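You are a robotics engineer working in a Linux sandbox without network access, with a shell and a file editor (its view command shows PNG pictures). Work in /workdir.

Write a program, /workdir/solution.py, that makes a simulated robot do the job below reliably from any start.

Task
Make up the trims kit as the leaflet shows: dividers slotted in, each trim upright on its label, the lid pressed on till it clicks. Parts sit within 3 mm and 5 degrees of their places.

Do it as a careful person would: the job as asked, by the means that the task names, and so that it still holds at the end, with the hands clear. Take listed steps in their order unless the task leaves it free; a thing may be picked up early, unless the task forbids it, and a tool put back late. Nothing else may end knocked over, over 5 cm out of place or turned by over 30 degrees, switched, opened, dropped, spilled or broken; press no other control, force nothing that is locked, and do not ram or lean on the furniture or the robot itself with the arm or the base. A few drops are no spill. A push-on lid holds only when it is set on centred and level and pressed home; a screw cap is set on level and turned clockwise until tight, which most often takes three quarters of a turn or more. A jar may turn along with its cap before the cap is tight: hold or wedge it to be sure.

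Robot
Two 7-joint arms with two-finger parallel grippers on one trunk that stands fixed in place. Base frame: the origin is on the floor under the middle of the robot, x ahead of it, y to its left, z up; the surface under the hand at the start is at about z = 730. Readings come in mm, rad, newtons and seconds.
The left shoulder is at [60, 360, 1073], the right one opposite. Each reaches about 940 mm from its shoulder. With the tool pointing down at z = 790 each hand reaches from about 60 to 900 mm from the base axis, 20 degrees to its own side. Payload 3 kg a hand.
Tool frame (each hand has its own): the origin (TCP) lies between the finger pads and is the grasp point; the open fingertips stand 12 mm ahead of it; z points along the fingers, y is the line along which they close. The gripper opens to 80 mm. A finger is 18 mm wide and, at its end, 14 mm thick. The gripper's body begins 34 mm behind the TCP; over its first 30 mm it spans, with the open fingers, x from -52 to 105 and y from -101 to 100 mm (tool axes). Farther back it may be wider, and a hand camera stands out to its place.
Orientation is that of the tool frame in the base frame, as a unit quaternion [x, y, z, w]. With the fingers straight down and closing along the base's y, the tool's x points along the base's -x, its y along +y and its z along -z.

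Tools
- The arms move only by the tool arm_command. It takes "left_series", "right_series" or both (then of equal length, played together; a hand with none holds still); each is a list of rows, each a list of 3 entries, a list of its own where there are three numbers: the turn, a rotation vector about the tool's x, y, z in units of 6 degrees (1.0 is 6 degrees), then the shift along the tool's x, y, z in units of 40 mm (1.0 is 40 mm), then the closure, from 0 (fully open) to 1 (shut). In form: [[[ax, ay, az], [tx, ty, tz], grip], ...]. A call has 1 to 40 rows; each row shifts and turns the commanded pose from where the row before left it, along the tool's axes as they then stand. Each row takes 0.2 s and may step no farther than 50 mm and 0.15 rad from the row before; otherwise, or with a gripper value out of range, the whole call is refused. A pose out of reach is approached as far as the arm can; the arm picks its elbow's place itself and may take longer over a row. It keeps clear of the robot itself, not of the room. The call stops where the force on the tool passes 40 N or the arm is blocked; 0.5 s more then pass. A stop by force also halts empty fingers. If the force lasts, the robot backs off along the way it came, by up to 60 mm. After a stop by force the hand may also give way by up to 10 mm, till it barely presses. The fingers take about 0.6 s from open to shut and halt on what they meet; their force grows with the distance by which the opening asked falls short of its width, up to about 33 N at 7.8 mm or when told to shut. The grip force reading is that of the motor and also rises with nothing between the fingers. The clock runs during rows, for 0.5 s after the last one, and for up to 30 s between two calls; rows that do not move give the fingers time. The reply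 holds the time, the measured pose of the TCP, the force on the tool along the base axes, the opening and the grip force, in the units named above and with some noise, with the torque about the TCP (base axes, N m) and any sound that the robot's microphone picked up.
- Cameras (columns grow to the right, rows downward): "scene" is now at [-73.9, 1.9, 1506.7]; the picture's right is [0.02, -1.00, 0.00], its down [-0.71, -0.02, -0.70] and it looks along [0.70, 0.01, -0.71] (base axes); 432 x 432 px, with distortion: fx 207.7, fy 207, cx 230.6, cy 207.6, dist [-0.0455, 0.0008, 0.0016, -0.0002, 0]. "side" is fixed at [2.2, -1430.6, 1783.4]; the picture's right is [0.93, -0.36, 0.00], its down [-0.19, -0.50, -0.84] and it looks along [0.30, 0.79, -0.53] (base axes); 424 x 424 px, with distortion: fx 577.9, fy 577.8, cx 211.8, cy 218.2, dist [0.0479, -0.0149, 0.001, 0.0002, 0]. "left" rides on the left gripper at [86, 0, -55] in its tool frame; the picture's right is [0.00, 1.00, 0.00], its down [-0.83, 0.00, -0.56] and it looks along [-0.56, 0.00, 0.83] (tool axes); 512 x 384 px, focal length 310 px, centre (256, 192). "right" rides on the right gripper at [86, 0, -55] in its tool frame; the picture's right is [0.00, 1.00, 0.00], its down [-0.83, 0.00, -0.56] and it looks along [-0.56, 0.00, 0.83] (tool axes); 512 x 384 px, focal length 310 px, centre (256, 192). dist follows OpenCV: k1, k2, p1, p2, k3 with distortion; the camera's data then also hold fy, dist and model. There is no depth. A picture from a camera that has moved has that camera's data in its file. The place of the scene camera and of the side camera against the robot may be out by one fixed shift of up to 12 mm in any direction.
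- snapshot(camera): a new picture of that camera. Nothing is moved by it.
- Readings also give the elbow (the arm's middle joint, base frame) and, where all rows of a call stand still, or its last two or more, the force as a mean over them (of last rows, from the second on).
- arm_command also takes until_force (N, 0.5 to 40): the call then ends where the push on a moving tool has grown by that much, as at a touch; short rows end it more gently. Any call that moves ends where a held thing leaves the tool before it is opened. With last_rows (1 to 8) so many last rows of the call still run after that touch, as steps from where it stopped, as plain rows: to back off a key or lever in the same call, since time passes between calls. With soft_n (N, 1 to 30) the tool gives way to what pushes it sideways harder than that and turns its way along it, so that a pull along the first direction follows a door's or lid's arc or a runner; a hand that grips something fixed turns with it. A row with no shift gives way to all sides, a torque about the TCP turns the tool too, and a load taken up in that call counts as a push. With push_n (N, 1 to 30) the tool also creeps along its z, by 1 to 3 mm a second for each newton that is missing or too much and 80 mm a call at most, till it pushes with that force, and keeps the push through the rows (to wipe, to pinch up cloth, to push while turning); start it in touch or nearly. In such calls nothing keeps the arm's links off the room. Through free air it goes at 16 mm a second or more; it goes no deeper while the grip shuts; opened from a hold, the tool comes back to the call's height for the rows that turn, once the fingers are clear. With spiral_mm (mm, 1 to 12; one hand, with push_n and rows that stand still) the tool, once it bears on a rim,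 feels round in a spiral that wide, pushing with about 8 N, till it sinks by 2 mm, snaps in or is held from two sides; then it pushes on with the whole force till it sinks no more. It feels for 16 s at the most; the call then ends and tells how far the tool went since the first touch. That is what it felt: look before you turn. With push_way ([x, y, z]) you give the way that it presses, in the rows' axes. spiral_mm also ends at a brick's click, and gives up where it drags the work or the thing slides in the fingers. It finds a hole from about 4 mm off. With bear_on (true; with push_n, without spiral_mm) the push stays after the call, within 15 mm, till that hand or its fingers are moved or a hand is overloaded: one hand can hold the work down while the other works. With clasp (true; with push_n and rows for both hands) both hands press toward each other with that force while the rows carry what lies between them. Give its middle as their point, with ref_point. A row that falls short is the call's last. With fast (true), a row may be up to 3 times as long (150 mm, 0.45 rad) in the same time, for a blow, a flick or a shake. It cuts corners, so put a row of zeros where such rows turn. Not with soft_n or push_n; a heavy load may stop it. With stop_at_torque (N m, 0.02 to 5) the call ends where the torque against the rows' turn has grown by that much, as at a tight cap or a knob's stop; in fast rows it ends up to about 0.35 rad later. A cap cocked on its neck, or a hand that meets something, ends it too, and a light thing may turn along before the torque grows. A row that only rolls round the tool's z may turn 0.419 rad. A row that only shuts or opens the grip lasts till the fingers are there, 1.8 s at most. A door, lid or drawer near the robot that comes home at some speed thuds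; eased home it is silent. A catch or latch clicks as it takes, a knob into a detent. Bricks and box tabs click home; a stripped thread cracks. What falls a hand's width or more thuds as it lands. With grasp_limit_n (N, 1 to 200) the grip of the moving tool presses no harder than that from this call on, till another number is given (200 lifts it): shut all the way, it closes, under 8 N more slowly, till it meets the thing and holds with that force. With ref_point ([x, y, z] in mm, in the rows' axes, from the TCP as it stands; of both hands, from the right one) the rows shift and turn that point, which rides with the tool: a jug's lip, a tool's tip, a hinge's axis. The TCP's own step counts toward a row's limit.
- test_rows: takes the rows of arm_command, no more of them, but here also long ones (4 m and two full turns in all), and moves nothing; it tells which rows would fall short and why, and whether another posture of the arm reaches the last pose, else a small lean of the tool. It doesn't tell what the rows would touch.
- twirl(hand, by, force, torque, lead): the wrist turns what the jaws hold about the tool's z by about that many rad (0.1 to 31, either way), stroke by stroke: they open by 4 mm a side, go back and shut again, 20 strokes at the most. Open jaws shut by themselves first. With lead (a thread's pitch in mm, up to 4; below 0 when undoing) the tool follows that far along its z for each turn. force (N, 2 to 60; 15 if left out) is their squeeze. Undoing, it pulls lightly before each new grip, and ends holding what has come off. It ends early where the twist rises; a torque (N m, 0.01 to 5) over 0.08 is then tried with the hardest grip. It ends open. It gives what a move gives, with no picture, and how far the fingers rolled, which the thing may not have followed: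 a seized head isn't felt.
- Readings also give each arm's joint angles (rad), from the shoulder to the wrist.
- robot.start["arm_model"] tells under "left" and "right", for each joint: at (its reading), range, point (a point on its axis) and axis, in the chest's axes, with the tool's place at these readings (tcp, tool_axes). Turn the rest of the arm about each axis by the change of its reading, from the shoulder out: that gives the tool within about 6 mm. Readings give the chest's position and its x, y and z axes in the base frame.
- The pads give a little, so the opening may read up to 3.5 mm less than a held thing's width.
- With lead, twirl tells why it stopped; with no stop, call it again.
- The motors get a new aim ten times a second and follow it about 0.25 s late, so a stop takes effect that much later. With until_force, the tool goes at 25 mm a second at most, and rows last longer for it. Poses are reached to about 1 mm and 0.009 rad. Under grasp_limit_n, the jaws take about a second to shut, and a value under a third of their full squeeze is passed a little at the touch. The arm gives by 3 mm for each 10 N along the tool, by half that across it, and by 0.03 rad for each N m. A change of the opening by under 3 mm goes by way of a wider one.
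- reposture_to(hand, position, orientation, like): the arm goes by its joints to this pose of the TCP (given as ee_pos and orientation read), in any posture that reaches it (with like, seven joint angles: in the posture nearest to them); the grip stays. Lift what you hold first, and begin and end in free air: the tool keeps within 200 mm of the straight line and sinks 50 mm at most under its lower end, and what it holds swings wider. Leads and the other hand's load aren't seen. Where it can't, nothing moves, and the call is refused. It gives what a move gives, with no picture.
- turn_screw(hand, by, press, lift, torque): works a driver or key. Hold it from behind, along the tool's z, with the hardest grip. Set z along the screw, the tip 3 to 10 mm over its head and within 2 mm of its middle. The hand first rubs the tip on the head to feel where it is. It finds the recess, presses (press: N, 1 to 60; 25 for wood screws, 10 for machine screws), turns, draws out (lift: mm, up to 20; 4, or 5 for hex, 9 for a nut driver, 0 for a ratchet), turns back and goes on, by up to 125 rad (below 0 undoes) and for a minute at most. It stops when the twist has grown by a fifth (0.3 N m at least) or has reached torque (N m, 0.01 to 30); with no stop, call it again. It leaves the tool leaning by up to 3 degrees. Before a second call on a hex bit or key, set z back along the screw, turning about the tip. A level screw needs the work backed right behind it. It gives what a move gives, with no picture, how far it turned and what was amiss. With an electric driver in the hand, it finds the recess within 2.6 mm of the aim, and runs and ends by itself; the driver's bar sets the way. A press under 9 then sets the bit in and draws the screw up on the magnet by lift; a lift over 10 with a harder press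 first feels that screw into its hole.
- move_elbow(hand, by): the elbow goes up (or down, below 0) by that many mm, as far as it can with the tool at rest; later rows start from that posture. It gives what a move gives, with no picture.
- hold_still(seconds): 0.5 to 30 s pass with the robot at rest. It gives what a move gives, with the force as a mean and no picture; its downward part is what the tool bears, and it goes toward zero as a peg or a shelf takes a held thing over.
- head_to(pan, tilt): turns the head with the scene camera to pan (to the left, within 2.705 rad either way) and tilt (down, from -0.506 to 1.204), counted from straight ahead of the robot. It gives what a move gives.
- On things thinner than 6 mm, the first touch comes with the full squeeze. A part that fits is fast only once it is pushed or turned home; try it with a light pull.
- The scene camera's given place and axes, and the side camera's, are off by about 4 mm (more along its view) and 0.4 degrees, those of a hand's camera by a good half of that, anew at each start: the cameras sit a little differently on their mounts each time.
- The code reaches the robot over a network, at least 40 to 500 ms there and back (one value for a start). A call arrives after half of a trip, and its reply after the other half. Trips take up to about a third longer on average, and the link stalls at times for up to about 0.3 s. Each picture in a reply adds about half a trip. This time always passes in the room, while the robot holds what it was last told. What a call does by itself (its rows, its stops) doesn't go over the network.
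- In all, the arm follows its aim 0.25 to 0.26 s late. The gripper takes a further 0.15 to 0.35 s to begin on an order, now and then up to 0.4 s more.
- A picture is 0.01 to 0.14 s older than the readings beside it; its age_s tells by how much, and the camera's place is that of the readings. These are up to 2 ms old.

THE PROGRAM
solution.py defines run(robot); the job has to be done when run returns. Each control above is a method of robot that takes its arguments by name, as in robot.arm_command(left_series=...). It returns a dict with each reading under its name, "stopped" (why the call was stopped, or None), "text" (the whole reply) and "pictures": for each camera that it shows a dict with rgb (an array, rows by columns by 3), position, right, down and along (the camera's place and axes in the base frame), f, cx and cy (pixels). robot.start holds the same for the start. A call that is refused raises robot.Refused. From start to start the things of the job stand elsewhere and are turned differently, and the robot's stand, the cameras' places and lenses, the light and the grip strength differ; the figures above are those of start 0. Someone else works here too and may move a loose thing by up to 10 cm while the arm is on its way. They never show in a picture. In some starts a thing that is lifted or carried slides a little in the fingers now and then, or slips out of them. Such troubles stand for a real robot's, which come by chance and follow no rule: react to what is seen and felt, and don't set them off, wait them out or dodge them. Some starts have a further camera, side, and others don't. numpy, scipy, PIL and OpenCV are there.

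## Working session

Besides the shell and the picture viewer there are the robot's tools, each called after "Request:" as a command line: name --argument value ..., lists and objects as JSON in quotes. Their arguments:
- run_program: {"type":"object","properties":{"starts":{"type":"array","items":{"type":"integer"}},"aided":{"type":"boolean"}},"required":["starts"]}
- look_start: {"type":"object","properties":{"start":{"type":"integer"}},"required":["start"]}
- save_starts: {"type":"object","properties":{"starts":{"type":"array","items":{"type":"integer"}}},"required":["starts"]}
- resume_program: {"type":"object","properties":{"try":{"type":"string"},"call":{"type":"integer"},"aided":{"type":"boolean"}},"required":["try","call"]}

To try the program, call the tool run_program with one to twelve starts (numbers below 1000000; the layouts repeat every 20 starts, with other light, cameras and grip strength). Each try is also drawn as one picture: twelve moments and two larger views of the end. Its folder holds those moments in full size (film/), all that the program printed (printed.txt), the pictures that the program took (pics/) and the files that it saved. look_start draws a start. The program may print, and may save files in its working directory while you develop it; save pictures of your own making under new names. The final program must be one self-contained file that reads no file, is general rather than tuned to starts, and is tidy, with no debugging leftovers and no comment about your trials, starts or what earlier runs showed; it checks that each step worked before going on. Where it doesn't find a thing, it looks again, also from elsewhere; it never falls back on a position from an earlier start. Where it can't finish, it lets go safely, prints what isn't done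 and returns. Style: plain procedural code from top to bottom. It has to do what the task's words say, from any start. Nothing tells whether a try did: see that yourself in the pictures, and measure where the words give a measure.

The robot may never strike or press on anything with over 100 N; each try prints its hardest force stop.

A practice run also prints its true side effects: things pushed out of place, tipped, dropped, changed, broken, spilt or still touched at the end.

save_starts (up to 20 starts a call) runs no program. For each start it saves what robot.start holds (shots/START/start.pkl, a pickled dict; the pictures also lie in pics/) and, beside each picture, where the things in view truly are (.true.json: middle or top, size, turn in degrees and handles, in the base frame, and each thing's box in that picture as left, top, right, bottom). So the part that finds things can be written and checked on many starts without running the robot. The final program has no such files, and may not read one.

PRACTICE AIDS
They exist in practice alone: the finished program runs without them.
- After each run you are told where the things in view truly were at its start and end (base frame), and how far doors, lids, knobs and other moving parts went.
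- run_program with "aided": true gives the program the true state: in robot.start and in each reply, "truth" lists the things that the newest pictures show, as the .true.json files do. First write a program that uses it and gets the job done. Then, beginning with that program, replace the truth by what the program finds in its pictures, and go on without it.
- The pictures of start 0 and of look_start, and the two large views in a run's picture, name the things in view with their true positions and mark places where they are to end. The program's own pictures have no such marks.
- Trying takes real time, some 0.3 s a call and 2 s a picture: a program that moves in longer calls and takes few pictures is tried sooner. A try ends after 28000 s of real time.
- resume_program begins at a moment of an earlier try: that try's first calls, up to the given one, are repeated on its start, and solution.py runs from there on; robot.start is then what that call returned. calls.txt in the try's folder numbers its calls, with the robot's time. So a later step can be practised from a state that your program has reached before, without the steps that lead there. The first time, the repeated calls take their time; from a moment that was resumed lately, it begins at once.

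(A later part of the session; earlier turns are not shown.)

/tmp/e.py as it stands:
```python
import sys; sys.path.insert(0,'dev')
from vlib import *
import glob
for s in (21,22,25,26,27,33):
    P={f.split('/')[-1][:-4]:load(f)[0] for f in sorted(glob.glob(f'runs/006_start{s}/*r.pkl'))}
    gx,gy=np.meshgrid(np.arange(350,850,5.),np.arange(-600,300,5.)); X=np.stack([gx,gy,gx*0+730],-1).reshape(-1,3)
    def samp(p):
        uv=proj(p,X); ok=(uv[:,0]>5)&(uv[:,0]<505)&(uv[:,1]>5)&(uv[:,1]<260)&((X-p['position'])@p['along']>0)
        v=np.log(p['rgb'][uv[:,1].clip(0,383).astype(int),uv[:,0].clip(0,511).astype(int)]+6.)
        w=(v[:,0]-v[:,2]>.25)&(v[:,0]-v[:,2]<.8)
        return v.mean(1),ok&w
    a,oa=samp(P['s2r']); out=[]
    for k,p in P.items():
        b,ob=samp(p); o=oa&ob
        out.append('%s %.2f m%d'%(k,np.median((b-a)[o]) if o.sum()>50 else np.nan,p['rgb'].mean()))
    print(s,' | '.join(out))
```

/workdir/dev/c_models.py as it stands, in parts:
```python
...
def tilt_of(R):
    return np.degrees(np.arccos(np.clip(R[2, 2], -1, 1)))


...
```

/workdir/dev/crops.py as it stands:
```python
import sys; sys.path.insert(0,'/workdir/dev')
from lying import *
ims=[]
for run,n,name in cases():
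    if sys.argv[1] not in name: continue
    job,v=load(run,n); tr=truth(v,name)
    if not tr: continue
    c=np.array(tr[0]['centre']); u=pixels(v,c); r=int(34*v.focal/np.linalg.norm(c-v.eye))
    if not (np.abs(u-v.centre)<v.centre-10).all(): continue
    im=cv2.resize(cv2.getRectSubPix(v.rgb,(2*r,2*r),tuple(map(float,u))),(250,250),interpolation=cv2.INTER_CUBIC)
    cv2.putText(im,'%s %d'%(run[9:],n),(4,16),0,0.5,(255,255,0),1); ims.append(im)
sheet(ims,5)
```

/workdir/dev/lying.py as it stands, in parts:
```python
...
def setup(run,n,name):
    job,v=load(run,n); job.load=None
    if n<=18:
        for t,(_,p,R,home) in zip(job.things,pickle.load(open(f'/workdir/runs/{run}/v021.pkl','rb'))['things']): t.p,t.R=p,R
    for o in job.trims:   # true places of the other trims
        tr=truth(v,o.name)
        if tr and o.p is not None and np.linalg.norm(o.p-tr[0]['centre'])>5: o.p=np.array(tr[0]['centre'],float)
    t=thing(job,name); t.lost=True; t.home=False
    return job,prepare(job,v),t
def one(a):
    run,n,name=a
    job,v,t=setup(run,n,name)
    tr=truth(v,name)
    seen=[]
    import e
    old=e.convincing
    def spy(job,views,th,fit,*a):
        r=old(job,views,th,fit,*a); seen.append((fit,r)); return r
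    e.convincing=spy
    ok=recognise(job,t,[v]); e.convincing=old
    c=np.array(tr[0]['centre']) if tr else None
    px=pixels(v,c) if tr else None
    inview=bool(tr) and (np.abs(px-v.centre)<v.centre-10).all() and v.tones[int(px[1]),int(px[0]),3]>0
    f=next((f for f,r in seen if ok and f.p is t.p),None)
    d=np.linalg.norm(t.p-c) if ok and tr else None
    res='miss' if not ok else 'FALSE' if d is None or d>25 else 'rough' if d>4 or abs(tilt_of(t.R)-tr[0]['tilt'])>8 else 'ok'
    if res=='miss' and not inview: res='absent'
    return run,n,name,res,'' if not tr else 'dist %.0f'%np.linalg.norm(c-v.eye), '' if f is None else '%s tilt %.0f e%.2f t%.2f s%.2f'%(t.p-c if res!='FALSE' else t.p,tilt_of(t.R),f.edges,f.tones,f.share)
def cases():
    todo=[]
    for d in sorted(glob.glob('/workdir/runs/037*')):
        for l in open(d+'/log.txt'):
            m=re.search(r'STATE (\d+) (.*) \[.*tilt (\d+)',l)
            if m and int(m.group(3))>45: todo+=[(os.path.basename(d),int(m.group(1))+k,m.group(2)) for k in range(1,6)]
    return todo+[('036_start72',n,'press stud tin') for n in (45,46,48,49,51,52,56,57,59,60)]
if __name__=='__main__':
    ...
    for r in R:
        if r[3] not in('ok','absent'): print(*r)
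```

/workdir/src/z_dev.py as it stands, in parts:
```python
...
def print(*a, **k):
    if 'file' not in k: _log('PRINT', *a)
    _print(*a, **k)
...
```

Request:
run_program --starts '[81,87,93,99,84,90]' --aided true

```text
start 81: the program crashed; ended at 1504 s after 807 calls; force stops 0; side effects: none; picture: runs/038_start81/film.png
truly, at the start (base frame, mm): trims case middle [678.0, -40.0, 756.0], turned -90.0 degrees; long divider middle [608.0, -355.0, 758.0], turned -90.0 degrees; short divider middle [641.0, -295.0, 758.0], turned -90.0 degrees; short divider middle [671.0, -415.0, 758.0], turned -90.0 degrees; short divider middle [701.0, -295.0, 758.0], turned -90.0 degrees; small white spool middle [477.0, -11.0, 749.0], turned 143.0 degrees; small red spool middle [900.0, 219.0, 744.0], turned 96.0 degrees; small blue spool middle [455.0, 289.0, 749.0], turned -62.0 degrees; needle tube middle [813.0, -42.0, 749.0], turned 152.0 degrees; elastic roll middle [729.0, 438.0, 745.0], turned -57.0 degrees; size label roll middle [793.0, 96.0, 745.0], turned 112.0 degrees; orange button pot middle [690.0, 196.0, 756.0], turned 93.0 degrees; press stud tin middle [549.0, -106.0, 744.0], turned 76.0 degrees; trims case lid middle [801.0, -355.0, 752.0], turned -90.0 degrees; small pink spool middle [609.0, 284.0, 757.0], turned -87.0 degrees; purple button pot middle [681.0, 355.0, 756.0], turned -87.0 degrees
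truly, at the end (base frame, mm): 
emulated slip; trying again
there is no room to set the needle tube down; trying again
the fingers did not close on the needle tube; trying again
the fingers did not close on the needle tube; trying again
the needle tube could not be pinned down; trying again
the needle tube could not be pinned down; trying again
emulated slip; trying again
emulated slip; trying again
emulated slip; trying again
the needle tube could not be pinned down; trying again
Traceback (most recent call last):
  File "solution.py", line 1991, in run
    _run(robot)
    ~~~~^^^^^^^
  File "solution.py", line 1810, in run
    if all([persist(job, place_trim, trim) for trim in left_over]):
            ~~~~~~~^^^^^^^^^^^^^^^^^^^^^^^
  File "solution.py", line 1780, in persist
    if step(job, thing):
       ~~~~^^^^^^^^^^^^
  File "solution.py", line 1838, in w
    try: r = fn(*a, **k)
             ~~^^^^^^^^^
  File "solution.py", line 1700, in place_trim
    pick_up(job, trim, trim_grasps)
    ~~~~~~~^^^^^^^^^^^^^^^^^^^^^^^^
  File "solution.py", line 1324, in pick_up
    park(job, job.busy)
    ~~~~^^^^^^^^^^^^^^^
  File "solution.py", line 824, in park
    travel(job, hand, PARKED[hand], DOWN)
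    ~~~~~~^^^^^^^^^^^^^^^^^^^^^^^^^^^^^^^
  File "solution.py", line 1838, in w
    try: r = fn(*a, **k)
             ~~^^^^^^^^^
  File "solution.py", line 815, in travel
    play(job, {hand: up + across + down})
    ~~~~^^^^^^^^^^^^^^^^^^^^^^^^^^^^^^^^^
  File "solution.py", line 1967, in play
    return _play(job, paths, **options)
  File "solution.py", line 112, in play
    job.reply = job.robot.arm_command(**{hand + "_series": rows[first:first + 40] for hand, rows in series.items()}, **options)
                ~~~~~~~~~~~~~~~~~~~~~^^^^^^^^^^^^^^^^^^^^^^^^^^^^^^^^^^^^^^^^^^^^^^^^^^^^^^^^^^^^^^^^^^^^^^^^^^^^^^^^^^^^^^^^^^
  File "solution.py", line 1851, in call
    if r.get('t', 0) > _LIMIT: raise RuntimeError('dev time limit')
                               ^^^^^^^^^^^^^^^^^^^^^^^^^^^^^^^^^^^^
RuntimeError: dev time limit

start 87: the program crashed; ended at 1502 s after 903 calls; force stops 0; side effects: none; picture: runs/038_start87/film.png
truly, at the start (base frame, mm): trims case middle [643.0, -93.0, 756.0], turned -82.0 degrees; long divider middle [558.0, -405.0, 758.0], turned -90.0 degrees; short divider middle [591.0, -345.0, 758.0], turned -90.0 degrees; short divider middle [621.0, -465.0, 758.0], turned -90.0 degrees; short divider middle [651.0, -345.0, 758.0], turned -90.0 degrees; small white spool middle [564.0, 47.0, 744.0], turned 7.0 degrees; small red spool middle [489.0, 393.0, 749.0], turned -19.0 degrees; small blue spool middle [741.0, 134.0, 757.0], turned -171.0 degrees; needle tube middle [501.0, -95.0, 749.0], turned -67.0 degrees; elastic roll middle [552.0, 182.0, 753.0], turned 102.0 degrees; size label roll middle [444.0, -194.0, 745.0], turned 40.0 degrees; orange button pot middle [431.0, 125.0, 748.0], turned 1.0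 degrees; press stud tin middle [623.0, 258.0, 752.0], turned -94.0 degrees; trims case lid middle [751.0, -405.0, 752.0], turned -90.0 degrees; small pink spool middle [578.0, 259.0, 757.0], turned -90.0 degrees; purple button pot middle [653.0, 327.0, 756.0], turned -90.0 degrees
truly, at the end (base frame, mm): trims case middle [637.0, -95.0, 756.0], turned -83.0 degrees; long divider middle [638.0, -96.0, 756.0], turned -83.0 degrees; short divider middle [630.0, -35.0, 756.0], turned -173.0 degrees; short divider middle [638.0, -96.0, 756.0], turned 7.0 degrees; short divider middle [645.0, -156.0, 756.0], turned -173.0 degrees; small white spool middle [462.0, 30.0, 744.0], turned -90.0 degrees; small red spool middle [666.0, -61.0, 755.0], turned -17.0 degrees; small blue spool middle [675.0, -122.0, 755.0], turned -154.0 degrees; needle tube middle [426.0, -60.0, 741.0], turned -102.0 degrees; elastic roll middle [552.0, 182.0, 753.0], turned 102.0 degrees; size label roll middle [599.0, -69.0, 751.0], turned 100.0 degrees; orange button pot middle [608.0, -131.0, 754.0], turned -173.0 degrees; press stud tin middle [616.0, -190.0, 750.0], turned -108.0 degrees; trims case lid middle [751.0, -405.0, 752.0], turned -90.0 degrees; small pink spool middle [578.0, 259.0, 757.0], turned -90.0 degrees; trims kit parts board middle [683.0, 225.0, 734.0], turned -90.0 degrees
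emulated slip; trying again
the fingers did not close on the needle tube; trying again
the needle tube could not be pinned down; trying again
the fingers did not close on the needle tube; trying again
there is no room to set the needle tube down; trying again
there is no room to set the needle tube down; trying again
emulated slip; trying again
emulated slip; trying again
emulated slip; trying again
Traceback (most recent call last):
  File "solution.py", line 1991, in run
    _run(robot)
    ~~~~^^^^^^^
  File "solution.py", line 1809, in run
    left_over = [trim for trim in job.trims if not persist(job, place_trim, trim)]
                                                   ~~~~~~~^^^^^^^^^^^^^^^^^^^^^^^
  File "solution.py", line 1780, in persist
    if step(job, thing):
       ~~~~^^^^^^^^^^^^
  File "solution.py", line 1838, in w
    try: r = fn(*a, **k)
             ~~^^^^^^^^^
  File "solution.py", line 1700, in place_trim
    pick_up(job, trim, trim_grasps)
    ~~~~~~~^^^^^^^^^^^^^^^^^^^^^^^^
  File "solution.py", line 1328, in pick_up
    plan = hover_over(job, thing, grasps)
  File "solution.py", line 1126, in hover_over
    travel(job, plan.hand, plan.p - HOVER * plan.R[:, 2], plan.R)
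    ~~~~~~^^^^^^^^^^^^^^^^^^^^^^^^^^^^^^^^^^^^^^^^^^^^^^^^^^^^^^^
  File "solution.py", line 1838, in w
    try: r = fn(*a, **k)
             ~~^^^^^^^^^
  File "solution.py", line 815, in travel
    play(job, {hand: up + across + down})
    ~~~~^^^^^^^^^^^^^^^^^^^^^^^^^^^^^^^^^
  File "solution.py", line 1967, in play
    return _play(job, paths, **options)
  File "solution.py", line 112, in play
    job.reply = job.robot.arm_command(**{hand + "_series": rows[first:first + 40] for hand, rows in series.items()}, **options)
                ~~~~~~~~~~~~~~~~~~~~~^^^^^^^^^^^^^^^^^^^^^^^^^^^^^^^^^^^^^^^^^^^^^^^^^^^^^^^^^^^^^^^^^^^^^^^^^^^^^^^^^^^^^^^^^^
  File "solution.py", line 1851, in call
    if r.get('t', 0) > _LIMIT: raise RuntimeError('dev time limit')
                               ^^^^^^^^^^^^^^^^^^^^^^^^^^^^^^^^^^^^
RuntimeError: dev time limit

start 93: the program ran to its end; ended at 1072 s after 680 calls; force stops 0; side effects: none; picture: runs/038_start93/film.png
truly, at the start (base frame, mm): trims case middle [658.0, 11.0, 756.0], turned -38.0 degrees; long divider middle [558.0, -305.0, 758.0], turned -90.0 degrees; short divider middle [591.0, -245.0, 758.0], turned -90.0 degrees; short divider middle [621.0, -365.0, 758.0], turned -90.0 degrees; short divider middle [651.0, -245.0, 758.0], turned -90.0 degrees; small white spool middle [724.0, 147.0, 744.0], turned -14.0 degrees; small red spool middle [644.0, 564.0, 749.0], turned -135.0 degrees; small blue spool middle [365.0, 233.0, 749.0], turned 165.0 degrees; needle tube middle [696.0, 309.0, 757.0], turned -73.0 degrees; elastic roll middle [739.0, 426.0, 753.0], turned -167.0 degrees; size label roll middle [472.0, 132.0, 745.0], turned -20.0 degrees; orange button pot middle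 [483.0, 192.0, 748.0], turned -82.0 degrees; press stud tin middle [451.0, 289.0, 744.0], turned -167.0 degrees; trims case lid middle [814.0, -372.0, 750.0], turned -159.0 degrees; small pink spool middle [578.0, 359.0, 757.0], turned -90.0 degrees; purple button pot middle [653.0, 427.0, 756.0], turned -90.0 degrees
truly, at the end (base frame, mm): trims case middle [654.0, 9.0, 756.0], turned -37.0 degrees; long divider middle [655.0, 9.0, 756.0], turned -37.0 degrees; short divider middle [605.0, 46.0, 756.0], turned -128.0 degrees; short divider middle [654.0, 9.0, 756.0], turned -127.0 degrees; short divider middle [703.0, -27.0, 756.0], turned -128.0 degrees; small white spool middle [601.0, 91.0, 755.0], turned 89.0 degrees; small red spool middle [650.0, 54.0, 755.0], turned 179.0 degrees; small blue spool middle [699.0, 17.0, 755.0], turned -173.0 degrees; needle tube middle [747.0, -19.0, 755.0], turned -105.0 degrees; elastic roll middle [562.0, 38.0, 751.0], turned 162.0 degrees; size label roll middle [609.0, 1.0, 751.0], turned -65.0 degrees; orange button pot middle [658.0, -35.0, 754.0], turned 155.0 degrees; press stud tin middle [706.0, -72.0, 750.0], turned -26.0 degrees; trims case lid middle [654.0, 9.0, 789.0], turned -37.0 degrees; small pink spool middle [578.0, 359.0, 757.0], turned -90.0 degrees; purple button pot middle [653.0, 427.0, 756.0], turned -90.0 degrees
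emulated slip; trying again
emulated slip; trying again
the press stud tin could not be pinned down; trying again
the press stud tin could not be pinned down; trying again
the press stud tin could not be pinned down; trying again
emulated slip; trying again
emulated slip; trying again
The kit is made up and the lid has clicked on.

start 99: the program crashed; ended at 1502 s after 943 calls; force stops 0; side effects: none; picture: runs/038_start99/film.png
truly, at the start (base frame, mm): trims case middle [751.0, -152.0, 756.0], turned -117.0 degrees; long divider middle [608.0, -455.0, 758.0], turned -90.0 degrees; short divider middle [641.0, -395.0, 758.0], turned -90.0 degrees; short divider middle [671.0, -515.0, 758.0], turned -90.0 degrees; short divider middle [701.0, -395.0, 758.0], turned -90.0 degrees; small white spool middle [797.0, 283.0, 757.0], turned 87.0 degrees; small red spool middle [809.0, -2.0, 744.0], turned 10.0 degrees; small blue spool middle [848.0, 156.0, 757.0], turned 35.0 degrees; needle tube middle [524.0, 108.0, 749.0], turned -113.0 degrees; elastic roll middle [847.0, 277.0, 753.0], turned 113.0 degrees; size label roll middle [485.0, 167.0, 745.0], turned -132.0 degrees; orange button pot middle [670.0, 123.0, 756.0], turned 137.0 degrees; press stud tin middle [505.0, 48.0, 744.0], turned 143.0 degrees; trims case lid middle [801.0, -455.0, 752.0], turned -90.0 degrees; small pink spool middle [628.0, 209.0, 757.0], turned -90.0 degrees; purple button pot middle [703.0, 277.0, 756.0], turned -90.0 degrees
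truly, at the end (base frame, mm): 
emulated slip; trying again
the needle tube is nowhere to be seen; trying again
the needle tube is nowhere to be seen; trying again
the needle tube is nowhere to be seen; trying again
the needle tube is nowhere to be seen; trying again
the needle tube is nowhere to be seen; trying again
Traceback (most recent call last):
  File "solution.py", line 1991, in run
    _run(robot)
    ~~~~^^^^^^^
  File "solution.py", line 1810, in run
    if all([persist(job, place_trim, trim) for trim in left_over]):
            ~~~~~~~^^^^^^^^^^^^^^^^^^^^^^^
  File "solution.py", line 1780, in persist
    if step(job, thing):
       ~~~~^^^^^^^^^^^^
  File "solution.py", line 1838, in w
    try: r = fn(*a, **k)
             ~~^^^^^^^^^
  File "solution.py", line 1700, in place_trim
    pick_up(job, trim, trim_grasps)
    ~~~~~~~^^^^^^^^^^^^^^^^^^^^^^^^
  File "solution.py", line 1328, in pick_up
    plan = hover_over(job, thing, grasps)
  File "solution.py", line 1119, in hover_over
    find_again(job, nearest_hand(thing), thing)
    ~~~~~~~~~~^^^^^^^^^^^^^^^^^^^^^^^^^^^^^^^^^
  File "solution.py", line 1838, in w
    try: r = fn(*a, **k)
             ~~^^^^^^^^^
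  File "solution.py", line 966, in find_again
    if recognise(job, thing, look_at(job, hand, thing.p, 310, wrist, 33)):
                             ~~~~~~~^^^^^^^^^^^^^^^^^^^^^^^^^^^^^^^^^^^^
  File "solution.py", line 896, in look_at
    travel(job, hand, places[i], turns[i])
    ~~~~~~^^^^^^^^^^^^^^^^^^^^^^^^^^^^^^^^
  File "solution.py", line 1838, in w
    try: r = fn(*a, **k)
             ~~^^^^^^^^^
  File "solution.py", line 815, in travel
    play(job, {hand: up + across + down})
    ~~~~^^^^^^^^^^^^^^^^^^^^^^^^^^^^^^^^^
  File "solution.py", line 1967, in play
    return _play(job, paths, **options)
  File "solution.py", line 112, in play
    job.reply = job.robot.arm_command(**{hand + "_series": rows[first:first + 40] for hand, rows in series.items()}, **options)
                ~~~~~~~~~~~~~~~~~~~~~^^^^^^^^^^^^^^^^^^^^^^^^^^^^^^^^^^^^^^^^^^^^^^^^^^^^^^^^^^^^^^^^^^^^^^^^^^^^^^^^^^^^^^^^^^
  File "solution.py", line 1851, in call
    if r.get('t', 0) > _LIMIT: raise RuntimeError('dev time limit')
                               ^^^^^^^^^^^^^^^^^^^^^^^^^^^^^^^^^^^^
RuntimeError: dev time limit

start 84: the program ran to its end; ended at 1140 s after 658 calls; force stops 0; side effects: none; picture: runs/038_start84/film.png
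truly, at the start (base frame, mm): trims case middle [481.0, -253.0, 756.0], turned 4.0 degrees; long divider middle [558.0, -505.0, 758.0], turned -90.0 degrees; short divider middle [591.0, -445.0, 758.0], turned -90.0 degrees; short divider middle [621.0, -565.0, 758.0], turned -90.0 degrees; short divider middle [651.0, -445.0, 758.0], turned -90.0 degrees; small white spool middle [746.0, 14.0, 757.0], turned -90.0 degrees; small red spool middle [788.0, 18.0, 757.0], turned -179.0 degrees; small blue spool middle [725.0, 188.0, 757.0], turned -105.0 degrees; needle tube middle [653.0, 46.0, 757.0], turned -11.0 degrees; elastic roll middle [493.0, -108.0, 745.0], turned 132.0 degrees; size label roll middle [464.0, 33.0, 745.0], turned -121.0 degrees; orange button pot middle [481.0, 165.0, 748.0], turned 110.0 degrees; press stud tin middle [507.0, 300.0, 744.0], turned 132.0 degrees; trims case lid middle [751.0, -505.0, 752.0], turned -90.0 degrees; small pink spool middle [578.0, 159.0, 757.0], turned -90.0 degrees; purple button pot middle [653.0, 227.0, 756.0], turned -90.0 degrees
truly, at the end (base frame, mm): trims case middle [476.0, -257.0, 756.0], turned 3.0 degrees; long divider middle [476.0, -257.0, 756.0], turned 3.0 degrees; short divider middle [415.0, -261.0, 756.0], turned -86.0 degrees; short divider middle [476.0, -257.0, 756.0], turned -87.0 degrees; short divider middle [537.0, -254.0, 756.0], turned -87.0 degrees; small white spool middle [382.0, -229.0, 755.0], turned -152.0 degrees; small red spool middle [443.0, -225.0, 755.0], turned 105.0 degrees; small blue spool middle [504.0, -221.0, 755.0], turned 178.0 degrees; needle tube middle [566.0, -218.0, 755.0], turned 2.0 degrees; elastic roll middle [387.0, -296.0, 751.0], turned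 99.0 degrees; size label roll middle [447.0, -293.0, 751.0], turned -121.0 degrees; orange button pot middle [508.0, -289.0, 754.0], turned 99.0 degrees; press stud tin middle [569.0, -286.0, 750.0], turned -13.0 degrees; trims case lid middle [476.0, -257.0, 789.0], turned -177.0 degrees; trims kit parts board middle [683.0, -505.0, 740.0], turned -90.0 degrees; purple button pot middle [653.0, 227.0, 756.0], turned -90.0 degrees
the long divider slipped out of the fingers; trying again
the long divider caught on the case; trying again
emulated slip; trying again
emulated slip; trying again
emulated slip; trying again
emulated slip; trying again
The kit is made up and the lid has clicked on.

start 90: the program ran to its end; ended at 956 s after 594 calls; force stops 0; side effects: none; picture: runs/038_start90/film.png
truly, at the start (base frame, mm): trims case middle [531.0, 1.0, 756.0], turned -19.0 degrees; long divider middle [558.0, -305.0, 758.0], turned -90.0 degrees; short divider middle [591.0, -245.0, 758.0], turned -90.0 degrees; short divider middle [621.0, -365.0, 758.0], turned -90.0 degrees; short divider middle [651.0, -245.0, 758.0], turned -90.0 degrees; small white spool middle [580.0, 512.0, 749.0], turned -173.0 degrees; small red spool middle [779.0, 395.0, 757.0], turned -101.0 degrees; small blue spool middle [785.0, 327.0, 757.0], turned -16.0 degrees; needle tube middle [471.0, 402.0, 749.0], turned 39.0 degrees; elastic roll middle [749.0, 267.0, 753.0], turned 113.0 degrees; size label roll middle [715.0, -87.0, 745.0], turned 164.0 degrees; orange button pot middle [417.0, 235.0, 748.0], turned 89.0 degrees; press stud tin middle [592.0, 239.0, 752.0], turned -122.0 degrees; trims case lid middle [794.0, -429.0, 749.0], turned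 -107.0 degrees; small pink spool middle [578.0, 359.0, 757.0], turned -90.0 degrees; purple button pot middle [653.0, 427.0, 756.0], turned -90.0 degrees
truly, at the end (base frame, mm): trims case middle [527.0, -4.0, 756.0], turned -19.0 degrees; long divider middle [527.0, -3.0, 756.0], turned -19.0 degrees; short divider middle [470.0, 16.0, 756.0], turned -109.0 degrees; short divider middle [527.0, -4.0, 756.0], turned -109.0 degrees; short divider middle [584.0, -23.0, 756.0], turned -109.0 degrees; small white spool middle [451.0, 58.0, 755.0], turned 160.0 degrees; small red spool middle [509.0, 38.0, 755.0], turned -114.0 degrees; small blue spool middle [566.0, 19.0, 755.0], turned -29.0 degrees; needle tube middle [624.0, 0.0, 755.0], turned -117.0 degrees; elastic roll middle [430.0, -7.0, 751.0], turned 68.0 degrees; size label roll middle [487.0, -25.0, 751.0], turned -150.0 degrees; orange button pot middle [545.0, -45.0, 754.0], turned 61.0 degrees; press stud tin middle [601.0, -65.0, 750.0], turned -141.0 degrees; trims case lid middle [527.0, -4.0, 789.0], turned -18.0 degrees; small pink spool middle [578.0, 359.0, 757.0], turned -90.0 degrees; purple button pot middle [653.0, 427.0, 756.0], turned -90.0 degrees
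emulated slip; trying again
the needle tube slipped out of the fingers; trying again
emulated slip; trying again
emulated slip; trying again
emulated slip; trying again
the elastic roll slipped out of the fingers; trying again
The kit is made up and the lid has clicked on.
```

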